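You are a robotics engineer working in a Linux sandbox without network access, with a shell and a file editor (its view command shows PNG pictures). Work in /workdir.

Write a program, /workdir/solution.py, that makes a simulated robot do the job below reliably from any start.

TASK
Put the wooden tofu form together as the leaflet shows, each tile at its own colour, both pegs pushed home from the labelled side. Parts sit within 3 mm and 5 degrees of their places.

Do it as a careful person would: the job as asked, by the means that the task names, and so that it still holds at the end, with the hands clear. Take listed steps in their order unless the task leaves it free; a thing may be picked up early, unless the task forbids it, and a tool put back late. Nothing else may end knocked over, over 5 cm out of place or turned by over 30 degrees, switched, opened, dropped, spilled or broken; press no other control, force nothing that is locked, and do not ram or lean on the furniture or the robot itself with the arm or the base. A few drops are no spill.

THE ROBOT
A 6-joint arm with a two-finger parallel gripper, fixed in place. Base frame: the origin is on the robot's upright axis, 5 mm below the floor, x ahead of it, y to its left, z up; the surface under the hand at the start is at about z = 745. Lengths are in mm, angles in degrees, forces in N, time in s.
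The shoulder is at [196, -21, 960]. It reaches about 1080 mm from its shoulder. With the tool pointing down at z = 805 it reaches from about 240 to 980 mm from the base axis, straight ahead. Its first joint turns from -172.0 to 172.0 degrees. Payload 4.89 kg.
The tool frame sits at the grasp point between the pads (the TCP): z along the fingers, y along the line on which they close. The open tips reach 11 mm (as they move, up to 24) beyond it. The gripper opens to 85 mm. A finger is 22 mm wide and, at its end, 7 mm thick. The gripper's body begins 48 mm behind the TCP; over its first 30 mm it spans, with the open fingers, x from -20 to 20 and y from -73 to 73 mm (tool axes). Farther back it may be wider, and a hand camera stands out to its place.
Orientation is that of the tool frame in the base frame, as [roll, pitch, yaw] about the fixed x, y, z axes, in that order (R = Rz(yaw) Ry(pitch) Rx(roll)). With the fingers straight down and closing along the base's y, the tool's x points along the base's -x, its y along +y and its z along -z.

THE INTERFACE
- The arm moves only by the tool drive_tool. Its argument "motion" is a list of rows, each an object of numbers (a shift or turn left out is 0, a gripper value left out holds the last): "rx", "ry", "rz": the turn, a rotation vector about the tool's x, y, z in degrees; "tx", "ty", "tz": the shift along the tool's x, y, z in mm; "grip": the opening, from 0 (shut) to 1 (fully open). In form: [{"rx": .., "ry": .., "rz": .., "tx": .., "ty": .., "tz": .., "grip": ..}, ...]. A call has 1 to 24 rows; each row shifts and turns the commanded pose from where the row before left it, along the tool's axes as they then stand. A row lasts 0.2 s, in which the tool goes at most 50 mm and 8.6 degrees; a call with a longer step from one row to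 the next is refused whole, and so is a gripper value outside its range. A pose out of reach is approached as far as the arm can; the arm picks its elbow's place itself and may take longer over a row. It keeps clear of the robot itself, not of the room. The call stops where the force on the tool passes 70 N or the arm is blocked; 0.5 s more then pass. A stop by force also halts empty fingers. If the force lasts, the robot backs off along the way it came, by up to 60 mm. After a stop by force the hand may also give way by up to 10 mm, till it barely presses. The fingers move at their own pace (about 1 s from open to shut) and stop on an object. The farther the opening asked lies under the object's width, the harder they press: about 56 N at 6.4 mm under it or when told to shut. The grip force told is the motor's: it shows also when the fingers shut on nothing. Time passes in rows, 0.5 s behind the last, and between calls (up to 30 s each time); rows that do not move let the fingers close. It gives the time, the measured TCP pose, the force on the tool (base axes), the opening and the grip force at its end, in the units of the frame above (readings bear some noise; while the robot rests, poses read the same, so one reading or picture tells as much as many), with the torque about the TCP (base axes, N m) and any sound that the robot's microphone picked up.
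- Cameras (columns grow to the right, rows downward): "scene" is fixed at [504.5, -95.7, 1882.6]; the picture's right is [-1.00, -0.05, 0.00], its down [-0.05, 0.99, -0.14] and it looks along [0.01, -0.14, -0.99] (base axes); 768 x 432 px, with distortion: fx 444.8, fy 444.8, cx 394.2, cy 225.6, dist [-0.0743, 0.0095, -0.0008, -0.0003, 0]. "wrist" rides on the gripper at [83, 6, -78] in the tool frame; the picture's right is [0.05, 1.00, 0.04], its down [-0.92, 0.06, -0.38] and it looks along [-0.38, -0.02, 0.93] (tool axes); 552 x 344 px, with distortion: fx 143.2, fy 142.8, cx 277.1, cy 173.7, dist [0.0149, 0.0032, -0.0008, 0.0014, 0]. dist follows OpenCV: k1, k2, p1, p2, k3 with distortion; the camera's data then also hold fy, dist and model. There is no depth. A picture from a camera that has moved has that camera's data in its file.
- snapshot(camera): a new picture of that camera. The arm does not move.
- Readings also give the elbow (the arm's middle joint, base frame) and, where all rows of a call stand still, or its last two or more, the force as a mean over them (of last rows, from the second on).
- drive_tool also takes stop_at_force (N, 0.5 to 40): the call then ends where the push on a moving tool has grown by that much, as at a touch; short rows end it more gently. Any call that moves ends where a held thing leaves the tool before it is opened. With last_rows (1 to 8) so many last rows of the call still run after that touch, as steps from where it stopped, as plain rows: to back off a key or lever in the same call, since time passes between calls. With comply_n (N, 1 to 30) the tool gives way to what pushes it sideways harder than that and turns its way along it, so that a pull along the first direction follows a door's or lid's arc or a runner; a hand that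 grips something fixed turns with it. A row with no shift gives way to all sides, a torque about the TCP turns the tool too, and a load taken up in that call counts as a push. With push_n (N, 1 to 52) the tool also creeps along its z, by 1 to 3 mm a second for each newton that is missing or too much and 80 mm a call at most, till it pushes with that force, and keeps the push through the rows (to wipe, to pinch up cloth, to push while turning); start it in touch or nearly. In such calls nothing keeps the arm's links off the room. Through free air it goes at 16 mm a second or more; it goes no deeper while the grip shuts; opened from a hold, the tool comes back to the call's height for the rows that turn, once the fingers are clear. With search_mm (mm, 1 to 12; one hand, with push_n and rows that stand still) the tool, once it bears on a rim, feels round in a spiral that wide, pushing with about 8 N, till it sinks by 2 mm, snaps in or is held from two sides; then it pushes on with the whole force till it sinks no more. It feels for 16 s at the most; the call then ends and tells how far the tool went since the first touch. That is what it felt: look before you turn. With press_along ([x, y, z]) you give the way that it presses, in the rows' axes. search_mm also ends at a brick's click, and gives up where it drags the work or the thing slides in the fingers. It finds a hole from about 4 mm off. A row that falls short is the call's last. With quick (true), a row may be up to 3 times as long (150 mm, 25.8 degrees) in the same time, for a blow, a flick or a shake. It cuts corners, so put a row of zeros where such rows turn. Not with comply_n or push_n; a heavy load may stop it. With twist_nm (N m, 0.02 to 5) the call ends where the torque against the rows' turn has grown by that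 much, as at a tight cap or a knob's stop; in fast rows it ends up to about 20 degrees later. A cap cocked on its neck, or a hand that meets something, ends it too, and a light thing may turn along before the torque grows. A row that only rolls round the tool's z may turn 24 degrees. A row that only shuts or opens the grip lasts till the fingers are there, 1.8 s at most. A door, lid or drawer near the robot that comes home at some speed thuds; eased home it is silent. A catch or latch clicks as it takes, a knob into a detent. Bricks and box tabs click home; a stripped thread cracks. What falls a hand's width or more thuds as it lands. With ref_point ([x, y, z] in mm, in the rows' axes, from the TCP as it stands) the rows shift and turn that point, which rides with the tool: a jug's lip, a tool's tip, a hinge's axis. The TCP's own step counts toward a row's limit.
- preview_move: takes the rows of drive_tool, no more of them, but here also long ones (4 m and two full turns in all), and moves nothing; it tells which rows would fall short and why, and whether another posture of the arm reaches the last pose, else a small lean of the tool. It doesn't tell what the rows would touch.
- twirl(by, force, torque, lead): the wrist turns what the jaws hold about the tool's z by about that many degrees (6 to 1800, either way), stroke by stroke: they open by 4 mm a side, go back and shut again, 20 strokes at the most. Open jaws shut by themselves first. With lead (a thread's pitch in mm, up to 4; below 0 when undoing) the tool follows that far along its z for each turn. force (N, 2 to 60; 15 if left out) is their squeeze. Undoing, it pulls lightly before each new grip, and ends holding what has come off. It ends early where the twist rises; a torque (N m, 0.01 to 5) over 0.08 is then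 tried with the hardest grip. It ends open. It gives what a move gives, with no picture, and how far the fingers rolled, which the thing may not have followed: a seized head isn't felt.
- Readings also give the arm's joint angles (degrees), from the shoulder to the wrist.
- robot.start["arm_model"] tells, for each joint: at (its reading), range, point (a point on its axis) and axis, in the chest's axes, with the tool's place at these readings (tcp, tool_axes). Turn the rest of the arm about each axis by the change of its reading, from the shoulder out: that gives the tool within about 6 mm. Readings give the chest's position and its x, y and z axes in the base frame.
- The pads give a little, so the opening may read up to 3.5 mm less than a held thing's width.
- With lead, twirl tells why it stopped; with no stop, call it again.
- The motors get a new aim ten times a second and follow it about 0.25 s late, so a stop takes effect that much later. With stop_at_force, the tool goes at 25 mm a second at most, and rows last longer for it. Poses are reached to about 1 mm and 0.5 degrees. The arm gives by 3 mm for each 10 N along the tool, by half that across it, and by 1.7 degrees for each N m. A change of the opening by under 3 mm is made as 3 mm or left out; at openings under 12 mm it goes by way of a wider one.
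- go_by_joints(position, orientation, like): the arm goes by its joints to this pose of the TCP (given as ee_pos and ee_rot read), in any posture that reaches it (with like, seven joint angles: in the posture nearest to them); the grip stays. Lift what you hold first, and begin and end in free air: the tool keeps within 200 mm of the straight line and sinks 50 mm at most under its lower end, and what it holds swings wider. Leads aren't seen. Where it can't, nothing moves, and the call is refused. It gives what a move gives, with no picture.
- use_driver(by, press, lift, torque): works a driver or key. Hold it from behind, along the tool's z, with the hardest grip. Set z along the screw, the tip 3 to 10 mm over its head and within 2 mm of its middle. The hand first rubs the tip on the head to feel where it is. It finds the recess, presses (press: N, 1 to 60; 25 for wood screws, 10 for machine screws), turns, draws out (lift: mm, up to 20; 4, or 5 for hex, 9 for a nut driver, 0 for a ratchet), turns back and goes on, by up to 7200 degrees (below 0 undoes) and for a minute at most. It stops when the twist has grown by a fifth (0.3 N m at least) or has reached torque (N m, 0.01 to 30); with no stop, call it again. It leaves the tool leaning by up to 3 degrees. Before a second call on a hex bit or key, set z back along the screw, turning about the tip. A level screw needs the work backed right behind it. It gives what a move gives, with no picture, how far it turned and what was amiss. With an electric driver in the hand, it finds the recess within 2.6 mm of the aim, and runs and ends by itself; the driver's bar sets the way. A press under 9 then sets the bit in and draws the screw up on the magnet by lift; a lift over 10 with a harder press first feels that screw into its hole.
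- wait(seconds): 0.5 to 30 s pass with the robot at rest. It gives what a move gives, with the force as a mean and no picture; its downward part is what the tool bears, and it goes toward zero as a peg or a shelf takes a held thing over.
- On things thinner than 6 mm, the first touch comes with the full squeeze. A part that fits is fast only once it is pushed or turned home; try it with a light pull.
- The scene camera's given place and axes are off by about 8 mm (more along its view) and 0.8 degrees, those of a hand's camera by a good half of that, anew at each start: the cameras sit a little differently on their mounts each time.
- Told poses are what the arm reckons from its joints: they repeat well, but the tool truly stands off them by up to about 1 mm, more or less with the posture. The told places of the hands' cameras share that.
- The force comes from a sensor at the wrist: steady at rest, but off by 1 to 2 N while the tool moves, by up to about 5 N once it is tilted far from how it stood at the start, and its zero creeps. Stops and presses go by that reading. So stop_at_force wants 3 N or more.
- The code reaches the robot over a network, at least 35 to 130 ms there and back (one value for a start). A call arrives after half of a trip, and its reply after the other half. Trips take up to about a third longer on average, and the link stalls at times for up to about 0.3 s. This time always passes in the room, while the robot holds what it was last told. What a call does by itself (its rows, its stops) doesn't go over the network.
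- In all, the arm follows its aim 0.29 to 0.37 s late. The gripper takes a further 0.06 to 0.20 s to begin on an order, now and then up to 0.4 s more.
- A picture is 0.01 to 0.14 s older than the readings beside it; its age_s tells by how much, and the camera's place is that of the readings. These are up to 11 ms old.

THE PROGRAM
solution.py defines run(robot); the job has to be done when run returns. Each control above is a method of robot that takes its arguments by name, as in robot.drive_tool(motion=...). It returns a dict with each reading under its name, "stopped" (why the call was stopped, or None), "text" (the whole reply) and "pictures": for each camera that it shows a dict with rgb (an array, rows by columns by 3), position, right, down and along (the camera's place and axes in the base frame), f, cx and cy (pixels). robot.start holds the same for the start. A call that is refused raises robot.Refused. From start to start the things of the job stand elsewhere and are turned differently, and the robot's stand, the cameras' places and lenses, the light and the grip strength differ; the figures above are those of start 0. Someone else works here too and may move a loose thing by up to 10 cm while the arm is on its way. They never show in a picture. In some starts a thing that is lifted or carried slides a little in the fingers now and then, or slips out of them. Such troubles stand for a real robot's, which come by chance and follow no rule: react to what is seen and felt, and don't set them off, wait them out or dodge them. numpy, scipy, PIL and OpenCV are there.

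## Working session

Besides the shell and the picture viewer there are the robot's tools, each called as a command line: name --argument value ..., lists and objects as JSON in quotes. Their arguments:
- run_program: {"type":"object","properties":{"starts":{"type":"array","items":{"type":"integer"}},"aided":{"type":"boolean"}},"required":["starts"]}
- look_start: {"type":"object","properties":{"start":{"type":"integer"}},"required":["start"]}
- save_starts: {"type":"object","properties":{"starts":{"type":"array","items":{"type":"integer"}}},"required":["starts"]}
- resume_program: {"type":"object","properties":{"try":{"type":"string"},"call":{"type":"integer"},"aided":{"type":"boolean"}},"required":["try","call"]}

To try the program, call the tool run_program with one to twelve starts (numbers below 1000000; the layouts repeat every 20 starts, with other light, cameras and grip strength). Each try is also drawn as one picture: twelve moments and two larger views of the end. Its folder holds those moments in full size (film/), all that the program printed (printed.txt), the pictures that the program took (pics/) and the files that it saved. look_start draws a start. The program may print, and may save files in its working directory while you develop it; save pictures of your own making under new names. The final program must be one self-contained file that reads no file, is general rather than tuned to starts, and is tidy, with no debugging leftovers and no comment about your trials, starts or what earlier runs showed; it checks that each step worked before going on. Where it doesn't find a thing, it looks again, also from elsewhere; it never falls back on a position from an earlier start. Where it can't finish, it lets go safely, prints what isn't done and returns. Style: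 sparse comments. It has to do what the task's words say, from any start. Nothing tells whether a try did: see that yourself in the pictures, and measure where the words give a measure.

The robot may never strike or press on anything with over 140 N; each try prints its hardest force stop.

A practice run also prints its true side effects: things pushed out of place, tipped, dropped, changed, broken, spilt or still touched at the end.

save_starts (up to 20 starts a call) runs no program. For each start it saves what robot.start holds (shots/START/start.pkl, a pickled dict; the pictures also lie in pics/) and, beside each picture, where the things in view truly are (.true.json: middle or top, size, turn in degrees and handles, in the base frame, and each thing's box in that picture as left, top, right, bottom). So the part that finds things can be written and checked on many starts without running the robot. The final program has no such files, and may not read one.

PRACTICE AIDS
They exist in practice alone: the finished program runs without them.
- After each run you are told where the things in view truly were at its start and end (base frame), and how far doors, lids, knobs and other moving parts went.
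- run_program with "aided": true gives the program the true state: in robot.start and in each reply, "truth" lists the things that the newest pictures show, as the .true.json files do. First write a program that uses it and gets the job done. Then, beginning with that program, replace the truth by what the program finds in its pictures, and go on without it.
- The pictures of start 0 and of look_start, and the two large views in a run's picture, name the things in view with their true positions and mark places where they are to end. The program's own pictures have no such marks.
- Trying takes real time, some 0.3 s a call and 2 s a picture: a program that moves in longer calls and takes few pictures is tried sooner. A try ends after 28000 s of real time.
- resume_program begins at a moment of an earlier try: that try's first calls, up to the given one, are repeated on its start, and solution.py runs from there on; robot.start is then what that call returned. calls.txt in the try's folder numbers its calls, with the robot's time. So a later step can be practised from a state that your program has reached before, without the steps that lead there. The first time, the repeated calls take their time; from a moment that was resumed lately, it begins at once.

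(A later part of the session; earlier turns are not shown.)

```bash
cd /workdir && wc -l src/*.py dev/*.py solution.py
```

```text
   106 src/a_geom.py
   181 src/b_shapes.py
   470 src/c_vision.py
   166 src/d_arm.py
   228 src/e_bench.py
   213 src/f_grasp.py
   327 src/g_job.py
    24 dev/col.py
   141 dev/geo.py
    23 dev/geo2.py
    63 dev/hook.py
    20 dev/lay.py
    33 dev/ld.py
    14 dev/mont.py
    40 dev/mot0.py
     9 dev/resume.py
    12 dev/slides.py
    38 dev/t1.py
     9 dev/t2.py
    21 dev/t3.py
    22 dev/t4.py
    12 dev/t5.py
    28 dev/v0.py
  1754 solution.py
  3954 total
```

```bash
cd /workdir && cat src/a_geom.py src/b_shapes.py src/d_arm.py
```

```text
"""Assembles the wooden tofu form: sides, tiles, cross boards, press blocks, bar, pegs.

Lengths are in mm and angles in degrees. Poses are 4 x 4 matrices.
"""
import collections
import functools
import itertools

import cv2
import numpy as np
from numpy.linalg import inv, norm
from scipy.spatial.transform import Rotation

# ---------------------------------------------------------------- geometry

X, Y, Z = np.eye(3)
DOWN = np.diag([-1.0, 1.0, -1.0, 1.0])


def pose(axes, place):
    T = np.eye(4)
    T[:3, :3], T[:3, 3] = axes, place
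    return T


def shift(v):
    return pose(np.eye(3), v)


def turn(v):
    return pose(cv2.Rodrigues(np.radians(np.asarray(v, float)))[0], 0)


def screw(v):
    return shift(v[:3]) @ turn(v[3:6])


def unscrew(T):
    return np.r_[T[:3, 3], Rotation.from_matrix(T[:3, :3]).as_rotvec(degrees=True)]


def apply(T, points):
    return np.asarray(points) @ T[:3, :3].T + T[:3, 3]


def unit(v):
    return v / np.maximum(norm(v, axis=-1, keepdims=True), 1e-9)


def heading(v):
    return np.degrees(np.arctan2(v[1], v[0]))


def angle(a, b):
    return np.degrees(np.arctan2(norm(np.cross(a, b)), a @ b))


def wrap(a, period=360):
    return (a + period / 2) % period - period / 2


def swing(a, b):
    """The shortest rotation vector that takes direction a to direction b."""
    return unit(np.cross(a, b)) * angle(a, b)


def about(point, T):
    return shift(point) @ T @ shift(-np.asarray(point))


def box(length, width, z0, z1, x=0, y=0):
    return [[x - length / 2, y - width / 2, z0], [x + length / 2, y + width / 2, z1]]


def corners(boxes):
    return np.array([c for b in boxes for c in itertools.product(*np.transpose(b))])


def skin(boxes, step):
    """Points on the faces of boxes."""
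    found = []
    for lo, hi in boxes:
        lines = [np.linspace(a, b, int((b - a) / step) + 2) for a, b in zip(lo, hi)]
        grid = np.stack(np.meshgrid(*lines), -1).reshape(-1, 3)
        found.append(grid[((grid == lo) | (grid == hi)).any(1)])
    return np.concatenate(found)


def box_distance(points, boxes):
    """Signed distance from each point to the nearest box."""
    d = np.maximum(boxes[:, 0] - points[:, None], points[:, None] - boxes[:, 1])
    return (norm(np.maximum(d, 0), axis=2) + np.minimum(d.max(2), 0)).min(1)


def blocked(eye, points, boxes, reach=1.0):
    """Which rays from the eye to the points (or reach times as far) pass through a box."""
    d = points - eye
    d = 1 / np.where(abs(d) < 1e-9, 1e-9, d)
    near, far = 0.0, reach
    for k in range(3):
        a = np.outer(d[:, k], boxes[:, 0, k] + 0.05 - eye[k])
        b = np.outer(d[:, k], boxes[:, 1, k] - 0.05 - eye[k])
        near, far = np.maximum(near, np.minimum(a, b)), np.minimum(far, np.maximum(a, b))
    return (near < far).any(1)


# ---------------------------------------------------------------- shapes

OPEN = 85.0
TRAY = 8.0
RIBS = (-90, -30, 30, 90)
CELLS = (-60, 0, 60)
POSTS = (-128, 128)
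TILE_COLOURS = ("green", "yellow", "red")

# Solids and cut-outs at the kit's nominal size; the scale of the kit at hand is measured.
DRAWINGS = {
    "base": ([box(290, 140, 0, 20)] + [box(290, 34.5, 0, 26, y=y) for y in (-52.75, 52.75)]
             + [box(34.5, 140, 0, 26, x) for x in (-127.75, 127.75)]
             + [box(10, 49, 0, 26, x) for x in RIBS] + [box(22, 16, 0, 130, x) for x in POSTS],
             [box(10, 16, 106.2, 116.3, x) for x in POSTS]),
    "side": ([box(220, 10, 0, 50)], [box(11, 10, 28, 50, x) for x in RIBS]),
    "cross": ([box(100, 10, 0, 44)], [box(11, 10, 0, 22.5, x) for x in (-30, 30)]),
    "tile": ([box(48.5, 48.5, 0, 12)], []),
    "block": ([box(48.5, 48.5, 0, 22), box(18, 18, 0, 58)], []),
    "bar": ([box(300, 36, 0, 16)], [box(23, 17, 0, 16, x) for x in POSTS]),
    "peg": ([box(16, 18, 0, 18, y=-19), box(9, 50, 0, 9, y=-3), box(4.4, 6, 0, 9, y=25)], []),
}
PERIOD = {"base": 180, "side": 180, "cross": 180, "tile": 90, "block": 90, "bar": 180, "peg": 360}
WOOD = {"base": "dark", "side": "light", "cross": "light", "block": "dark", "bar": "light", "peg": "black"}


def voxels(solids, cuts):
    boxes = np.array(solids + cuts, float)
    lines = [np.unique(boxes[:, :, k]) for k in range(3)]
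    middles = np.stack(np.meshgrid(*[(a[1:] + a[:-1]) / 2 for a in lines], indexing="ij"), -1)[..., None, :]
    inside = ((middles > boxes[:, 0]) & (middles < boxes[:, 1])).all(-1)
    return lines, inside[..., :len(solids)].any(-1) & ~inside[..., len(solids):].any(-1)


def cover(lines, full):
    """A few boxes that together fill the voxels."""
    left, boxes = full.copy(), []
    while left.any():
        lo = np.argwhere(left)[0]
        hi = lo + 1
        for k, step in enumerate(np.eye(3, dtype=int)):
            while hi[k] < full.shape[k] and full[tuple(map(slice, lo, hi + step))].all():
                hi = hi + step
        left[tuple(map(slice, lo, hi))] = False
        boxes.append([[lines[k][end[k]] for k in range(3)] for end in (lo, hi)])
    return np.array(boxes)


def creases(lines, full):
    """The voxels' edges, as (start, end, normal of one face, normal of the other, convex)."""
    edges = []
    for k in range(3):
        i, j = [a for a in range(3) if a != k]
        cells = np.pad(np.moveaxis(full, k, 2), 1).astype(int)
        quad = np.stack([cells[:-1, :-1], cells[:-1, 1:], cells[1:, :-1], cells[1:, 1:]], -1)
        code = (quad @ [1, 2, 4, 8]) * (quad.sum(-1) % 2)
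        for a, b in np.argwhere(code.any(2)):
            stops = np.flatnonzero(np.diff(code[a, b]))
            for first, last in zip(stops, stops[1:]):
                q = quad[a, b, last]
                if q.sum() % 2:
                    ends = np.zeros((2, 3))
                    ends[:, i], ends[:, j], ends[:, k] = lines[i][a], lines[j][b], lines[k][[first, last]]
                    edges.append((*ends, np.eye(3)[i] * (q @ [1, 1, -1, -1]), np.eye(3)[j] * (q @ [1, -1, 1, -1]),
                                  q.sum() == 1))
    return edges


def label_edges():
    frame = np.array([[-20, -70, 26.1], [-20, -55.8, 26.1], [20, -55.8, 26.1], [20, -70, 26.1]])
    return [(a + X * x, b + X * x, Z, np.cross(unit(b - a), Z) - Z, False) for x in CELLS for a, b in zip(frame, frame[1:])]


def tapered(edges):
    """Gives the peg its pointed tip."""
    kept = [e for e in edges if e[0][1] != 22]
    return kept + [(np.array([4.5 * s, 22, z]), np.array([2.2 * s, 28, z]), unit(np.array([6 * s, 2.3, 0])), up, True)
                   for s in (-1, 1) for z, up in ((0, -Z), (9, Z))]


class Shape:
    """A part's boxes and sample points on its edges and faces."""

    def __init__(self, kind, scale):
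        self.kind, self.scale = kind, scale
        grid = voxels(*DRAWINGS[kind])
        self.solids = np.array(DRAWINGS[kind][0], float) * scale
        self.boxes = cover(*grid) * scale
        self.corners = corners(self.solids)
        self.size = np.ptp(self.corners, axis=0)
        self.centre = Z * (26 * scale if kind == "base" else self.size[2] / 2)
        self.skin = skin(self.boxes, 7)
        edges = creases(*grid) + (label_edges() if kind == "base" else [])
        bevel = {"side": 0, "bar": 0.05, "tile": 0.3, "block": 0.3}.get(kind, 0.2)
        rows = []
        for number, (a, b, one, other, convex) in enumerate(tapered(edges) if kind == "peg" else edges):
            step = np.clip(norm(b - a) / 20, 1.7, 5)
            for p in np.linspace(a, b, max(4, int(norm(b - a) / step) + 1))[1:-1]:
                rows.append(np.r_[p * scale, unit(b - a), one, other, convex, number])
        rows = np.array(rows)
        self.sharp, self.along, self.one, self.other = np.split(rows[:, :12], 4, 1)
        self.convex, self.edge = rows[:, 12] > 0, rows[:, 13]
        self.painted = (self.one * self.other).sum(1) < -0.5
        self.points = self.sharp - (self.one + self.other) * self.convex[:, None] * bevel


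class Body:
    """A part at a pose."""

    def __init__(self, shape, T, colour=None):
        self.shape, self.T = shape, T
        self.kind = shape.kind
        self.colour = colour or WOOD[shape.kind]
        self.score = self.merit = 0.0
        self.relief_below = np.inf

    def at(self, T):
        twin = Body(self.shape, T, self.colour)
        twin.relief_below = self.relief_below
        return twin

    def turned(self, v):
        return self.at(self.T @ about(self.shape.centre, turn(v)))

    @property
    def centre(self):
        return apply(self.T, self.shape.centre)

    @property
    def foot(self):
        return apply(self.T, self.shape.corners)[:, 2].min()

    @property
    def top(self):
        return apply(self.T, self.shape.corners)[:, 2].max()

    @property
    def up(self):
        """The part's own axis that points most nearly upward."""
        row = self.T[2, :3]
        return np.sign(row) * (np.arange(3) == abs(row).argmax())

    @property
    def tilt(self):
        return angle(self.up, self.T[2, :3])

    def levelled(self):
        return self.at(about(self.centre, turn(swing(self.T[:3, :3] @ self.up, Z))) @ self.T)

    def distance(self, points):
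        """The least distance to the points, negative inside; 40 if they are farther than that."""
        local = apply(inv(self.T), points)
        near = (abs(local - Z * self.shape.size[2] / 2) < self.shape.size / 2 + 40).all(1)
        return min(40.0, box_distance(local[near], self.shape.boxes).min()) if near.any() else 40.0


def tip_reach(gap):
    """How far the finger tips reach beyond the TCP."""
    return 24.3 - 57 + np.sqrt(57 ** 2 - (gap / 2 - 5) ** 2)


def finger_boxes(gap):
    inner, tip = gap / 2, tip_reach(gap)
    knuckle = inner + 32
    one = [(11, inner, inner + 7.5, tip - 38, tip), (8, inner, inner + 12, tip - 38, tip - 9),
           (8, inner, inner + 16, tip - 38, tip - 18), (11, inner, inner + 23, tip - 38, tip - 30),
           (14, inner, knuckle, tip - 70, tip - 44), (14, 0, max(knuckle, knuckle / 2 + 35), -75, tip - 68),
           (14, 0, 69, -85, -64), (20, min(inner, 0.6 * inner + 3), inner + 14, -36, tip - 38),
           (20, min(inner, 6), inner + 14, -48, -36), (20, 0, inner + 14, -80, -48)]
    return np.array([np.sort([[-x, s * y0, z0], [x, s * y1, z1]], 0) for x, y0, y1, z0, z1 in one for s in (-1, 1)])


PALM = skin(np.array([box(76, 86, -160, -58), box(50, 60, -125, -68, x=80), box(90, 90, -300, -160)], float), 12)


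@functools.lru_cache(64)
def hand_points(gap):
    boxes = finger_boxes(gap)
    return np.r_[skin(boxes[:4], 4), skin(boxes[4:], 9), PALM]


# ---------------------------------------------------------------- arm


class Setback(Exception):
    """A step went wrong and has to be taken up again."""


def rows_along(path):
    return [dict(zip(("tx", "ty", "tz", "rx", "ry", "rz"), unscrew(inv(a) @ b).round(4).tolist()))
            for a, b in zip(path, path[1:])]


def apart(a, b):
    """The distance between two poses, with a degree counted as a millimetre."""
    return norm(unscrew(inv(a) @ b))


class Arm:
    """Moves the tool to poses in the base frame, and takes pictures."""

    def __init__(self, robot):
        self.robot = robot
        self.read(robot.start)
        self.aim = self.tool
        self.lens = Lens()
        self.mounts = [inv(self.tool) @ told_pose(robot.start["pictures"]["wrist"])]
        self.mount = self.mounts[0]
        model = robot.start["arm_model"]
        joint, axis = np.array(model["point"]), np.array(model["axis"])
        flat = joint - np.outer((joint - joint[0]) @ axis[1], axis[1])
        along = np.array(model["tool_axes"])[2]
        self.shoulder = joint[0] + robot.start["chest position"]
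        self.span = norm(flat[3] - flat[1]) + norm(flat[4] - flat[3])
        self.hand_length = (model["tcp"] - joint[5]) @ along
        wrist = model["tcp"] - along * self.hand_length
        self.side_offset = (wrist - joint[0]) @ axis[1]
        self.wrist_offset = norm(wrist - joint[5])

    def read(self, reply):
        self.reply = reply
        self.tool = pose(Rotation.from_euler("xyz", reply["ee_rot"], degrees=True).as_matrix(), reply["ee_pos"])
        self.gap = reply["finger_gap"]
        self.force = np.array(reply.get("mean force", reply["contact_force"]))
        self.torque = np.array(reply["ft_torque"])

    def posture(self, T):
        """The arm's heading, its spare reach and the last joint's roll at a tool pose."""
        wrist = apply(T, -Z * self.hand_length) - self.shoulder
        way = heading(wrist) - np.degrees(np.arcsin(self.side_offset / max(norm(wrist[:2]), 150)))
        left = turn(Z * way)[:3, 1]
        out = unit(np.cross(T[:3, 2], left))
        spare = self.span - norm(wrist - left * self.side_offset - out * self.wrist_offset)
        return way, spare, heading([-T[:3, 0] @ out, -T[:3, 1] @ out])

    def wrist_points(self, T):
        """Points on the underside of the wrist's links at a tool pose."""
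        left = turn(Z * self.posture(T)[0])[:3, 1]
        out = unit(np.cross(T[:3, 2], left))
        a, b = (v.reshape(-1, 1) for v in np.meshgrid(np.linspace(-0.5, 1.8, 14), np.linspace(-0.5, 1.5, 12)))
        return apply(T, -Z * self.hand_length) - a * out * self.wrist_offset - b * left * self.side_offset - Z * 60

    def reaches(self, T):
        _, left_over, roll = self.posture(T)
        inner = min(norm((apply(T, -Z * d) - self.shoulder)[:2]) for d in (0, self.hand_length))
        return left_over > 8 and abs(roll) < 168 and inner > 270

    def within_reach(self, T):
        inward = unit((self.shoulder - T[:3, 3]) * [1, 1, 0])
        for _ in range(40):
            if self.posture(T)[1] > 12:
                break
            T = shift(inward * 8) @ T
        return T

    def line(self, a, b, step=45):
        move = unscrew(inv(a) @ b)
        n = int(max(norm(move[:3]) / step, norm(move[3:]) / min(8, step))) + 1
        return [a @ screw(move * i / n) for i in range(1, n + 1)]

    def arc(self, a, b, step=45, turn_step=8):
        """Poses from a to b that turn the hand the way round that its last joint allows."""
        ends = []
        for T in (a, b):
            lean = swing(-Z, T[:3, 2])
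            way = self.posture(T)[0]
            yaw = heading(-(turn(-lean) @ T)[:3, 0])
            ends.append(np.r_[T[:3, 3], lean, way + wrap(yaw - way)])
        d = ends[1] - ends[0]
        n = int(max(norm(d[:3]) / step, (norm(d[3:6]) + abs(d[6])) / turn_step)) + 1
        return [shift(v[:3]) @ turn(v[3:6]) @ turn(Z * v[6]) @ DOWN for v in np.linspace(*ends, n + 1)[1:]]

    def can_follow(self, path):
        """Asks the robot whether it could go through the poses."""
        try:
            return "short by" not in self.robot.preview_move(motion=rows_along([self.aim] + path))["text"]
        except self.robot.Refused:
            return True

    def follow(self, path, gap=None, **options):
        """Drives through the poses. Returns why the arm stopped short, or None."""
        path = list(path) + [path[-1]]
        while path:
            path[:1] = self.line(self.aim, path[0], 48)
            leg, path = [self.aim] + path[:24], path[24:]
            rows = rows_along(leg)
            if gap is not None:
                rows[0]["grip"] = float(np.clip(gap / OPEN, 0, 1))
            self.read(self.robot.drive_tool(motion=rows, **options))
            stopped = self.reply["stopped"]
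            self.aim = leg[-1]
            if stopped:
                fine = [T for a, b in zip(leg, leg[1:]) for T in [a] + self.line(a, b, 0.4)]
                self.aim = min(fine, key=lambda T: norm((T - self.tool) * [100, 100, 100, 1]))
                self.aim = pose(self.aim[:3, :3], self.tool[:3, 3])
            if apart(self.aim, self.tool) > 3 and (stopped or norm(self.force) < 6):
                self.aim = self.tool
            if stopped:
                return stopped
        if not options and norm(self.force) < 3:
            self.aim = self.aim @ screw(0.25 * unscrew(inv(self.aim) @ self.tool))
        return None

    def move(self, T, step=45, **options):
        return self.follow(self.line(self.aim, T, step), **options)

    def align(self, T, point, way=-Z):
        """Nudges the tool till, seen along way, a point on it is where the pose T has it.

        The arm goes in steps of about 1 mm and half a degree, so the last fraction is made up by leaning.
        """
        across = np.eye(3) - np.outer(way, way)
        for n in range(6):
            error = across @ (apply(self.tool, point) - apply(T, point))
            turned = unscrew(self.tool @ inv(T))[3:]
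            lean = 0.5 * unit(np.cross(error, way))
            if abs(turned @ way) > 0.32:
                nudge = np.r_[0, 0, 0, -way * (turned @ way)]
            elif norm(error) < 0.22 + 0.05 * n:
                break
            elif norm(error) < 0.55 and norm(across @ turned + lean) < 0.85:
                nudge = np.r_[0, 0, 0, lean]
            else:
                nudge = -np.r_[error, 0.4 * across @ turned]
            self.aim = about(T[:3, 3], screw(-nudge)) @ self.aim
            self.move(T, stop_at_force=8)

    def grip(self, gap):
        self.read(self.robot.drive_tool(motion=[{"grip": float(np.clip(gap / OPEN, 0, 1))}, {}, {}]))

    def rest(self, rows=3):
        self.read(self.robot.drive_tool(motion=[{}] * rows))

    def facing(self, point, distance, way, dip):
        """The tool pose from which the camera sees a point along a heading, dip degrees downward."""
        ray = (self.mount @ turn(X * 4))[:3, 2]
        T = turn(Z * way) @ turn(Y * (dip - 90 + np.degrees(np.arctan2(-ray[0], ray[2])))) @ DOWN
        return shift(point - apply(T, self.mount[:3, 3] + ray * distance)) @ T

    def picture(self):
        data = self.robot.snapshot(camera="wrist")["pictures"]["wrist"]
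        self.mounts.append(inv(self.tool) @ told_pose(data))
        first = self.mounts[0]
        self.mount = first @ screw(np.median([unscrew(inv(first) @ m) for m in self.mounts[:30]], 0))
        return View(data, self.lens, told_pose(data) @ inv(self.mount), self.gap)
```

```bash
cd /workdir && cat src/c_vision.py
```

```text
# ---------------------------------------------------------------- vision

FLAT = np.array([30, 30, 6, 0.05, 0.05, 20])
LOOSE = np.array([30, 30, 10, 20, 20, 20])


def ramp(x, zero, one):
    return np.clip((x - zero) / (one - zero), 0, 1)


def told_pose(data):
    axes = np.transpose([data["right"], data["down"], data["along"]])
    return pose(Rotation.from_matrix(axes).as_matrix(), data["position"])


def sample(image, pixels, method=cv2.INTER_LINEAR):
    pixels = np.asarray(pixels, np.float32)
    values = cv2.remap(image, pixels.reshape(len(pixels), -1, 2), None, method)
    return values.reshape(pixels.shape[:-1] + image.shape[2:])


def disc(radius):
    return cv2.getStructuringElement(cv2.MORPH_ELLIPSE, (2 * int(radius) + 1,) * 2)


class Lens:
    """What is learnt about a camera: how it truly sits on its mount, and how it shows the colours."""

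    def __init__(self):
        self.fix = np.eye(4)
        self.white = np.ones(3, np.float32)
        self.hue = {"red": 0.0, "dark": 18.0, "light": 32.0, "yellow": 50.0}

    def balance(self, image):
        hue, sat, val = cv2.split(cv2.cvtColor(image / self.white, cv2.COLOR_RGB2HSV))
        return (hue + 90) % 360 - 90, sat, val

    def learn(self, views):
        pixels = np.concatenate([cv2.blur(v.image, (3, 3))[::2, ::2].reshape(-1, 3) for v in views])
        grey = pixels[pixels.min(1) > 0.62 * pixels.max(1)]
        self.white = np.median(grey[grey.sum(1) > 0.75 * np.percentile(grey.sum(1), 97)], 0)
        hue, sat, val = self.balance(pixels[None])
        typical = {"red": (abs(hue) < 14) & (sat > 0.62) & (val > 0.8),
                   "dark": (abs(hue - 16) < 12) & (sat > 0.42) & (abs(val - 0.6) < 0.15),
                   "light": (abs(hue - 34) < 11) & (abs(sat - 0.47) < 0.11) & (val > 0.85) & (pixels.max(1) < 248),
                   "yellow": (abs(hue - 51) < 10) & (sat > 0.63) & (val > 1.1)}
        self.hue.update({name: float(np.median(hue[m])) for name, m in typical.items() if m.sum() > 40})
        for view in views:
            view.masks = None

    def classify(self, image):
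        hue, sat, val = self.balance(cv2.GaussianBlur(image, (0, 0), 0.7))
        red, dark, light, yellow = (self.hue[k] for k in ("red", "dark", "light", "yellow"))
        chroma = sat * val
        warm = ramp(sat, 0.12, 0.34) * ramp(chroma, 0.04, 0.1) * (abs(hue - 20) < 55)
        is_red = ramp((dark - hue) / max(dark - red, 8) + (chroma - 0.45) * (chroma > 0.3), 0.35, 0.75)
        is_red *= ramp(chroma, 0.12, 0.24)
        is_yellow = ramp((hue - light) / max(yellow - light, 8) + 2 * (sat - 0.6) * (sat > 0.45), 0.4, 0.8)
        pale = (hue - dark) / max(light - dark, 8)
        is_light = ramp(pale + 0.9 * (val - 0.6), 0.3, 0.7)
        light_in_shade = 0.55 * ramp(pale + 0.3 * ramp(val, 0.55, 0.25), 0.35, 0.7)
        wood = warm * (1 - is_red) * (1 - is_yellow)
        ground = np.clip(cv2.dilate(cv2.blur(val * (1 - warm), (9, 9)), np.ones((61, 61))), 0.6, 1.1)
        return {"warm": warm, "red": warm * is_red, "yellow": warm * is_yellow,
                "light": wood * np.maximum(is_light, light_in_shade), "dark": wood * (1 - is_light),
                "green": ramp(sat, 0.12, 0.34) * ramp(chroma, 0.04, 0.1) * (abs(hue - 128) < 42),
                "blue": ramp(sat, 0.08, 0.2) * ramp(chroma, 0.04, 0.08) * (abs(hue - 208) < 35),
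                "black": ramp(val / ground, 0.75, 0.4) * ramp(chroma, 0.14, 0.08),
                "bare": ramp(sat, 0.2, 0.12) * ramp(val, 0.45, 0.6)}


class View:
    """A picture, with the camera's pose and (for the hand camera) the tool's."""

    def __init__(self, data, lens, tool=None, gap=None):
        self.data, self.lens, self.tool, self.gap = data, lens, tool, gap
        self.image = data["rgb"].astype(np.float32)
        self.told = told_pose(data)
        self.focal = np.array([data["f"], data.get("fy", data["f"])])
        self.size = np.array(self.image.shape[1::-1])
        self.masks = None
        self.fingers = None if tool is None else finger_boxes(gap) + np.array([[-1.5, 0.2, -1], [1.5, -0.2, 0]])

    def from_hand(self):
        """The same picture with the tool's frame for the world."""
        twin = View(self.data, self.lens, np.eye(4), self.gap)
        twin.told, twin.masks = inv(self.tool) @ self.told, self.masks
        return twin

    @property
    def T(self):
        return self.told @ self.lens.fix

    def mask(self, colour):
        self.masks = self.masks or self.lens.classify(self.image)
        return self.masks[colour]

    def project(self, points):
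        q = apply(inv(self.T), points)
        x, y = np.moveaxis(q[..., :2] / np.maximum(q[..., 2:], 1e-2), -1, 0).clip(-3, 3)
        k1, k2, p1, p2, k3 = self.data.get("dist", np.zeros(5))
        r = np.minimum(x * x + y * y, 1.2 * ((self.size / 2 / self.focal) ** 2).sum())
        radial = 1 + r * (k1 + r * (k2 + r * k3))
        bent = [x * radial + 2 * p1 * x * y + p2 * (r + 2 * x * x), y * radial + 2 * p2 * x * y + p1 * (r + 2 * y * y)]
        return np.stack(bent, -1) * self.focal + [self.data["cx"], self.data["cy"]]

    def shows(self, points, bodies=()):
        pixels = self.project(points)
        seen = ((pixels > 4) & (pixels < self.size - 5)).all(1)
        screens = [(b.T, b.shape.boxes) for b in bodies] + ([] if self.tool is None else [(self.tool, self.fingers)])
        eye = self.T[:3, 3]
        for T, boxes in screens:
            back = inv(T)
            seen[seen] = ~blocked(apply(back, eye), apply(back, points[seen]), boxes)
        return seen


class Trace:
    """The edge points of a body that a view shows."""

    def __init__(self, view, body, others, outline, resting):
        shape = body.shape
        eye = apply(inv(body.T), view.T[:3, 3])
        outward = shape.one + shape.other
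        facing = [((eye - shape.points) * n).sum(1) > 0 for n in (shape.one, shape.other)]
        keep = facing[0] | facing[1]
        if outline:
            keep = shape.convex & (facing[0] != facing[1])
            for behind in [b for b in (body, *others) if b.colour == body.colour]:
                T = inv(behind.T) @ body.T
                keep[keep] = ~blocked(apply(T, eye), apply(T, (shape.sharp + outward)[keep]), behind.shape.boxes, np.inf)
            keep |= shape.painted
        elif resting:
            keep &= apply(body.T, shape.sharp)[:, 2] > body.foot + 1.5
        self.wanted = keep.sum()
        keep[keep] = view.shows(apply(body.T, (shape.sharp + 0.1 * outward)[keep]), [body, *others])
        self.view, self.index = view, np.flatnonzero(keep)
        self.update(body)
        if not outline and len(self.index):
            # Edges that lie close together in the picture blur into one.
            across, along = self.normal @ self.pixels.T, self.tangent @ self.pixels.T
            edge = shape.edge[self.index]
            close = (abs(across - np.diag(across)[:, None]) < 2.8) & (abs(along - np.diag(along)[:, None]) < 2.5)
            self.index = self.index[~(close & (edge != edge[:, None]) & (abs(self.normal @ self.normal.T) > 0.7)).any(1)]
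            self.update(body)

    def update(self, body):
        shape, i = body.shape, self.index
        places = apply(body.T, shape.points[i] + [0 * shape.along[i], shape.along[i], shape.one[i] + shape.other[i]])
        self.points = places[0]
        self.pixels, ahead, outside = self.view.project(places)
        self.tangent = unit(ahead - self.pixels)
        self.normal = self.tangent @ [[0, 1], [-1, 0]]
        self.normal *= np.where(((outside - self.pixels) * self.normal).sum(1) < 0, -1, 1)[:, None]

    def profile(self, image, offsets, method):
        line = self.pixels[:, None] + self.normal[:, None] * offsets[:, None]
        return sum(sample(image, line + s * self.tangent[:, None], method) for s in (-1, 0, 1)) / 3

    def measure(self, reach, colour=None):
        """Offset in pixels and strength of the nearest edge: of the colour's patch, or of any kind."""
        if colour:
            offsets = np.arange(-reach - 3, reach + 3.1)
            values = self.profile(self.view.mask(colour), offsets, cv2.INTER_LINEAR)
            slope = (values[:, :-4] + values[:, 1:-3] - values[:, 3:-1] - values[:, 4:]) / 1.6
            offsets, step = offsets[3:-3], 1.0
        else:
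            offsets = np.arange(-reach - 1, reach + 1.1, 0.5)
            values = self.profile(self.view.image, offsets, cv2.INTER_CUBIC)
            slope = norm(values[:, 2:] - values[:, :-2], axis=2) / (0.13 * self.view.lens.white.mean())
            offsets, step = offsets[2:-2], 0.5
        before, peak, after = slope[:, :-2], slope[:, 1:-1], slope[:, 2:]
        merit = ((peak >= before) & (peak > after) & (peak > 0.22)) * np.sqrt(abs(peak)) * np.exp(-(offsets / reach) ** 2)
        best = np.arange(len(merit)), merit.argmax(1)
        before, peak, after = before[best], peak[best], after[best]
        fine = np.clip(0.5 * (before - after) / np.minimum(before - 2 * peak + after, -1e-6), -0.5, 0.5)
        return offsets[best[1]] + step * fine, np.minimum(peak, 1) * (merit[best] > 0)

    def gradient(self):
        """How the points' pixels move along their normals as the points move in the world."""
        T = self.view.T
        q = apply(inv(T), self.points)
        n = self.normal * self.view.focal / q[:, 2:]
        return np.c_[n, -(n * q[:, :2]).sum(1) / q[:, 2]] @ T[:3, :3].T


def neighbours(body, bodies, margin=90):
    room = norm(body.shape.size) / 2 + margin
    return [b for b in bodies if b is not body and norm(b.centre - body.centre) < room + norm(b.shape.size) / 2]


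def fit(body, views, spread, others=(), coarse=(), fine=(3, 2, 2), calibrate=False, resting=True, pivot=None):
    """Moves a body till its edges lie on those in the views; spread is how far each of six ways may go.

    coarse and fine list search widths in pixels, for the colour's outline and for all edges.
    With calibrate, the kit's scale and the camera's place on its mount are fitted too.
    """
    start, lens = body, views[0].lens
    pivot = body.centre if pivot is None else pivot
    others = neighbours(body, others)
    stiff = np.diag(np.r_[spread, [5, 5, 5, 0.5, 0.5, 0.5, 0.05] if calibrate else []] ** -2.0)
    state = np.r_[np.zeros(6), np.r_[unscrew(lens.fix), 0] if calibrate else []]
    for reach, colour in [(r, body.colour) for r in coarse] + [(r, None) for r in fine]:
        rows, errors, weights = [], [], []
        for view in views:
            trace = Trace(view, body, others, colour is not None, resting)
            if len(trace.index) < 4:
                continue
            error, strength = trace.measure(reach, colour)
            g = trace.gradient()
            columns = [g, np.radians(np.cross(trace.points - pivot - state[:3], g))]
            if calibrate:
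                axes, eye = view.T[:3, :3], view.T[:3, 3]
                columns += [-g @ axes, -np.radians(np.cross(trace.points - eye, g)) @ axes,
                            (g * (trace.points - body.T[:3, 3])).sum(1, keepdims=True)]
            rows.append(np.hstack(columns))
            errors.append(error)
            _, edge, points = np.unique(body.shape.edge[trace.index], return_inverse=True, return_counts=True)
            weights.append(strength ** 2 * (0.6 if colour else 3) / (1 + points[edge] / 12))
        if not rows:
            break
        rows, errors, weights = map(np.concatenate, (rows, errors, weights))
        step = np.zeros(len(state))
        for width in (0.6, 0.35, 0.2, 0.2):
            weighted = rows.T * weights / (1 + ((errors - rows @ step) / (width * reach)) ** 2) ** 1.5
            step = np.linalg.solve(weighted @ rows + stiff, weighted @ errors - stiff @ state)
        state = state + step
        body = start.at(about(pivot, screw(state)) @ start.T)
        if calibrate:
            lens.fix = screw(state[6:12])
            body.shape = Shape(body.kind, start.shape.scale * (1 + state[12]))
    body = body.at(body.T)
    body.score = match(body, views, others)
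    return body


def match(body, views, others=()):
    """The share of a body's outline that the views bear out, in colour and edge."""
    good = count = wanted = 0
    for view in views:
        trace = Trace(view, body, others, True, True)
        wanted += trace.wanted
        if len(trace.index):
            error, strength = trace.measure(2.5)
            inside = trace.profile(view.mask(body.colour), np.array([-2.5, -1.5]), cv2.INTER_LINEAR).max(1)
            borne = ramp(inside, 0.2, 0.6) * ramp(strength, 0.2, 0.45) * ramp(abs(error), 1.8, 0.8)
            shade = sample(view.mask("black"), trace.pixels - trace.normal) * (body.colour != "black")
            good += borne.sum()
            count += (1 - 0.7 * shade * (1 - borne)).sum()
    return good / max(count, 0.12 * wanted, 8)


def agreement(body, views, others=(), resting=True):
    """How exactly all edges of a body lie on edges in the views, with each direction given its say."""
    good, count = np.zeros(3), np.zeros(3)
    for view in views:
        trace = Trace(view, body, neighbours(body, others), False, resting)
        if len(trace.index):
            error, strength = trace.measure(2)
            direction = abs(body.shape.along[trace.index]).argmax(1)
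            good += np.bincount(direction, ramp(strength, 0.1, 0.5) * ramp(abs(error), 1.2, 0.3), 3)
            count += np.bincount(direction, minlength=3)
    say = count / (count + 20)
    return (good / np.maximum(count, 1)) @ say / max(say.sum(), 0.5)


def in_sight(body, views, others):
    """The share of a body's outline that the views can show."""
    traces = [Trace(view, body, neighbours(body, others), True, True) for view in views]
    return sum(len(t.index) for t in traces) / max(sum(t.wanted for t in traces), 1)


def best_views(point, views, count, others=()):
    near = point + np.r_[np.eye(3), -np.eye(3)[:2]] * 20

    def merit(view):
        ray = view.T[:3, 3] - point
        return view.shows(near, others).mean() ** 2 * ray[2] / norm(ray) ** 2

    return [v for v in sorted(views, key=merit, reverse=True)[:count] if merit(v) > 0]


class Plan:
    """A map from above of a square patch, on which the views agree about colours at a height."""

    def __init__(self, views, centre, half, cell=2.0):
        self.views, self.cell = views, cell
        self.count = int(2 * half / cell / 8 + 1) * 8
        self.origin = np.asarray(centre[:2]) - self.count * cell / 2
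        self.layers = {}

    def layer(self, colour, z):
        key = colour, round(z)
        if key not in self.layers:
            line = (np.arange(self.count // 4) * 4 + 1.5) * self.cell
            x, y = np.meshgrid(line + self.origin[0], line + self.origin[1])
            grid = np.stack([x, y, np.full_like(x, z)], -1)
            total, weights = 0.0, 1e-9
            for view in self.views:
                ray = view.T[:3, 3] - grid
                seen = view.shows(grid.reshape(-1, 3)).reshape(x.shape)
                weight = cv2.erode(seen.astype(np.float32), None) * ramp(unit(ray)[..., 2], 0.5, 0.85)
                weight, pixels = (cv2.resize(a.astype(np.float32), None, fx=4, fy=4) for a in (weight, view.project(grid)))
                total, weights = total + weight * sample(view.mask(colour), pixels), weights + weight
            self.layers[key] = (total / weights).astype(np.float32)
        return self.layers[key]

    def guesses(self, body, floor, count, known=()):
        """Likely poses of a body that rests at a height on the face that it has downward now."""
        body = body.at(shift(np.r_[-body.centre[:2], floor - body.foot]) @ body.T)
        level = body.levelled().T
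        boxes = np.sort(apply(level, body.shape.solids), 1)
        heights = [boxes[0, 1, 2] - 1] if body.kind == "base" else np.unique(boxes[:2, 1, 2].round() - 1)
        lo, hi = boxes.min((0, 1)) - 12, boxes.max((0, 1)) + 12
        x, y = (a.ravel() for a in np.meshgrid(np.arange(lo[0], hi[0], 1.1), np.arange(lo[1], hi[1], 1.1)))
        pad = int(norm(hi[:2] - lo[:2]) / self.cell)
        boxes = np.sort(apply(level, body.shape.boxes), 1)
        layers, probes = [], []
        for number, z in enumerate(heights):
            layer = ramp(self.layer(body.colour, z), 0.42, 0.88)
            if body.colour == "black":
                layer = layer - cv2.morphologyEx(layer, cv2.MORPH_OPEN, disc(17 / self.cell))
            layers.append(np.pad(layer, pad))
            cut = boxes[(boxes[:, 0, 2] < z) & (boxes[:, 1, 2] >= z)][..., :2]
            depth = box_distance(np.c_[x, y], cut)
            for sign, where in ((1, depth < -1.5), (-1, abs(depth - 2.5 * self.cell) < self.cell)):
                chosen = np.random.default_rng(0).choice(np.flatnonzero(where), 90)
                probes += [(x[i], y[i], number, sign / 90 / len(heights)) for i in chosen]
        layers, probes = np.array(layers), np.array(probes)
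        stride = 2 if body.shape.size[0] > 150 else 1
        cells = np.argwhere(layers[0, ::stride, ::stride] > 0.5) * stride
        places = np.c_[self.origin + (cells[:, ::-1] - pad) * self.cell, np.full(len(cells), heights[0] - 2)]
        free = cv2.erode(layers[0], np.ones((int(min(hi[:2] - lo[:2]) / self.cell) + 2,) * 2))[tuple(cells.T)] < 0.5
        for other in known:
            free[free] = box_distance(apply(inv(other.T), places[free]), other.shape.solids) > 1
        cells, places = cells[free], places[free, :2]
        if not len(cells):
            return []
        flat = cells @ [layers.shape[2], 1]
        period = PERIOD[body.kind] if body.up[2] else 360
        yaws = np.arange(0, period, min(7.5, 300 * self.cell / body.shape.size.max()))
        scores = []
        for yaw in yaws:
            u, v = (probes[:, :2] @ turn(Z * yaw)[:2, :2].T / self.cell).round().astype(int).T
            offsets = probes[:, 2].astype(int) * layers[0].size + v * layers.shape[2] + u
            scores.append(layers.ravel()[flat[:, None] + offsets] @ probes[:, 3].astype(np.float32))
        score, yaw = np.max(scores, 0), yaws[np.argmax(scores, 0)]
        found = []
        while len(found) < count and score.max() > 0.25:
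            i = score.argmax()
            found.append(body.at(shift(np.r_[places[i], 0]) @ turn(Z * yaw[i]) @ body.T))
            found[-1].score = score[i]
            local = (places - places[i]) @ turn(Z * yaw[i])[:2, :2]
            score[(abs(local) < (hi - lo)[:2] / 2 - 8).all(1)] = 0
        return found


def refine(guess, views, others=(), coarse=(8, 5, 3)):
    """Fits a resting part, lying flat if that does as well as lying askew."""
    views = best_views(guess.centre, views, 4, neighbours(guess, others))
    if not views:
        return guess.at(guess.T)
    askew = fit(guess, views, LOOSE, others, coarse)
    flat = fit((askew if askew.tilt < 6 else guess).levelled(), views, FLAT, others, coarse[1:])
    for body in (flat, askew):
        body.merit = body.score + agreement(body, views, others) + 0.06 * (body.up[2] == 1)
    return flat if flat.merit > askew.merit - (0.15 if askew.tilt < 3.5 else 0.01) else askew


def refine_any_way(guess, views, others):
    """A peg looks much alike on its four long faces, so each of them is tried."""
    first = refine(guess, views, others)
    rolls = (90, 180, 270) if guess.kind == "peg" and first.score > 0.45 else ()
    return max([first] + [refine(first.turned(Y * roll), views, others) for roll in rolls], key=lambda b: b.merit)


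def overlaps(body, others):
    points = apply(body.T, body.shape.skin[::3] * 0.8 + body.shape.centre * 0.2)
    return any((box_distance(apply(inv(b.T), points), b.shape.boxes) < 0).mean() > 0.2
               for b in neighbours(body, others, 0))


FALLS = {"side": [X * 90, X * 180], "cross": [X * 90, X * 180], "bar": [X * 90], "tile": [X * 90],
         "block": [X * 90, X * 113], "peg": [Y * 90, Y * -90, X * 90]}


def detect(plan, model, floors, count, known, fallen, least):
    """Up to count parts like the model, upright or (if fallen) on any face."""
    faces = [np.zeros(3)] + (FALLS[model.kind] if fallen else [])
    fits = []
    for face in faces:
        guesses = [g for z in floors for g in plan.guesses(model.at(turn(face)), z, count + 4, known)]
        for guess in sorted(guesses, key=lambda g: -g.score)[:3 * count + 7]:
            sure = [b for b in fits if b.score > 0.9 and not fallen]
            if len(sure) < count and not overlaps(guess, sure):
                fits.append(refine_any_way(guess, plan.views, [*known, *sure]))
    found = []
    for body in sorted(fits, key=lambda b: -b.merit):
        height, points = body.foot - floors[0], apply(body.T, body.shape.skin)
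        borne = height > -5 and (height < 22 or any(b.distance(points) < 6 for b in known))
        if body.score > least and borne and not overlaps(body, [*known, *found]):
            found.append(body)
    return found[:count]


def label_colours(base, views):
    """For each cell, how much of each tile colour its label shows."""
    points = apply(base.T, np.array([[x, -63, 26.2] for x in CELLS]) * base.shape.scale)
    seen = [view.shows(points, [base]) for view in views]
    total = sum(np.array([sample(v.mask(c), v.project(points)) * s for c in TILE_COLOURS]) for v, s in zip(views, seen))
    return (total / np.maximum(np.sum(seen, 0), 1)).T


def detect_base(views, centre, half, table, scales):
    """The best fit of the base, with its labels on its -y side, or None."""
    plan = Plan(views, centre, half, cell=4.0)
    guesses = [g for s in scales for g in plan.guesses(Body(Shape("base", s), np.eye(4)), table, 2)]
    fits = []
    for guess in sorted(guesses, key=lambda g: -g.score)[:3]:
        near = best_views(guess.centre, views, 4)
        if near:
            base = fit(guess, near, FLAT * [1, 1, 3, 1, 1, 1], coarse=(12, 8, 5, 3), fine=())
            base.T = max((base.T, base.T @ turn(Z * 180)), key=lambda T: label_colours(base.at(T), near).sum())
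            base.score += guess.score + label_colours(base, near).max(1).mean()
            fits.append(base)
    return max(fits, key=lambda b: b.score, default=None)


def relief(tile, view):
    """The darkness of a tile's upper face along the lines where a cross, ring or diamond would show its walls."""
    x, y = np.meshgrid(*[np.arange(-21, 21.1, 0.5)] * 2)
    points = apply(tile.T, np.stack([x, y, np.full_like(x, 12)], -1) * tile.shape.scale)
    face = np.log(sample(view.image, view.project(points), cv2.INTER_CUBIC).sum(2).clip(1))
    smooth = cv2.GaussianBlur(cv2.medianBlur(face[::3, ::3].copy(), 5), (0, 0), 0.5)
    dark = cv2.resize(smooth, None, fx=3, fy=3)[1:-1, 1:-1] - face
    dark -= cv2.GaussianBlur(dark, (0, 0), 4)
    toward = unit(apply(inv(tile.T), view.T[:3, 3])[:2])
    sums = []
    for level in (np.minimum(abs(x), abs(y)), np.hypot(x, y), (abs(x) + abs(y)) / 2 ** 0.5):
        dy, dx = np.gradient(level, 0.5)
        lines = np.exp(-((level - np.arange(1, 17, 0.4)[:, None, None]) / 0.7) ** 2)
        for sign in (1, -1):
            walls = lines * np.maximum(sign * (dx * toward[0] + dy * toward[1]), 0)
            sums.append((walls * dark).sum((1, 2)) / norm(walls, axis=(1, 2)))
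    return np.array(sums)


def standout(values):
    """The largest value, in standard deviations of the bulk."""
    return values.max() / (1.48 * np.median(abs(values)) + 1e-9)


class Ground:
    """The table top: where the trays lie, and how much bare room there is round a point."""

    def __init__(self, plan, table, scale):
        self.origin, self.cell = plan.origin, plan.cell
        blue = (plan.layer("blue", table + TRAY * scale) > 0.5).astype(np.float32)
        trays = cv2.morphologyEx(cv2.morphologyEx(blue, cv2.MORPH_OPEN, disc(2)), cv2.MORPH_CLOSE, disc(20))
        self.heights = (table + TRAY * scale * trays).astype(np.float32)
        bare = (plan.layer("bare", table) > 0.75) & (trays == 0)
        self.rooms = cv2.distanceTransform(bare.astype(np.uint8), cv2.DIST_L2, 5) * self.cell

    def room(self, points):
        return sample(self.rooms, (points[:, :2] - self.origin) / self.cell)

    def clearance(self, points):
        return (points[:, 2] - sample(self.heights, (points[:, :2] - self.origin) / self.cell)).min()
```

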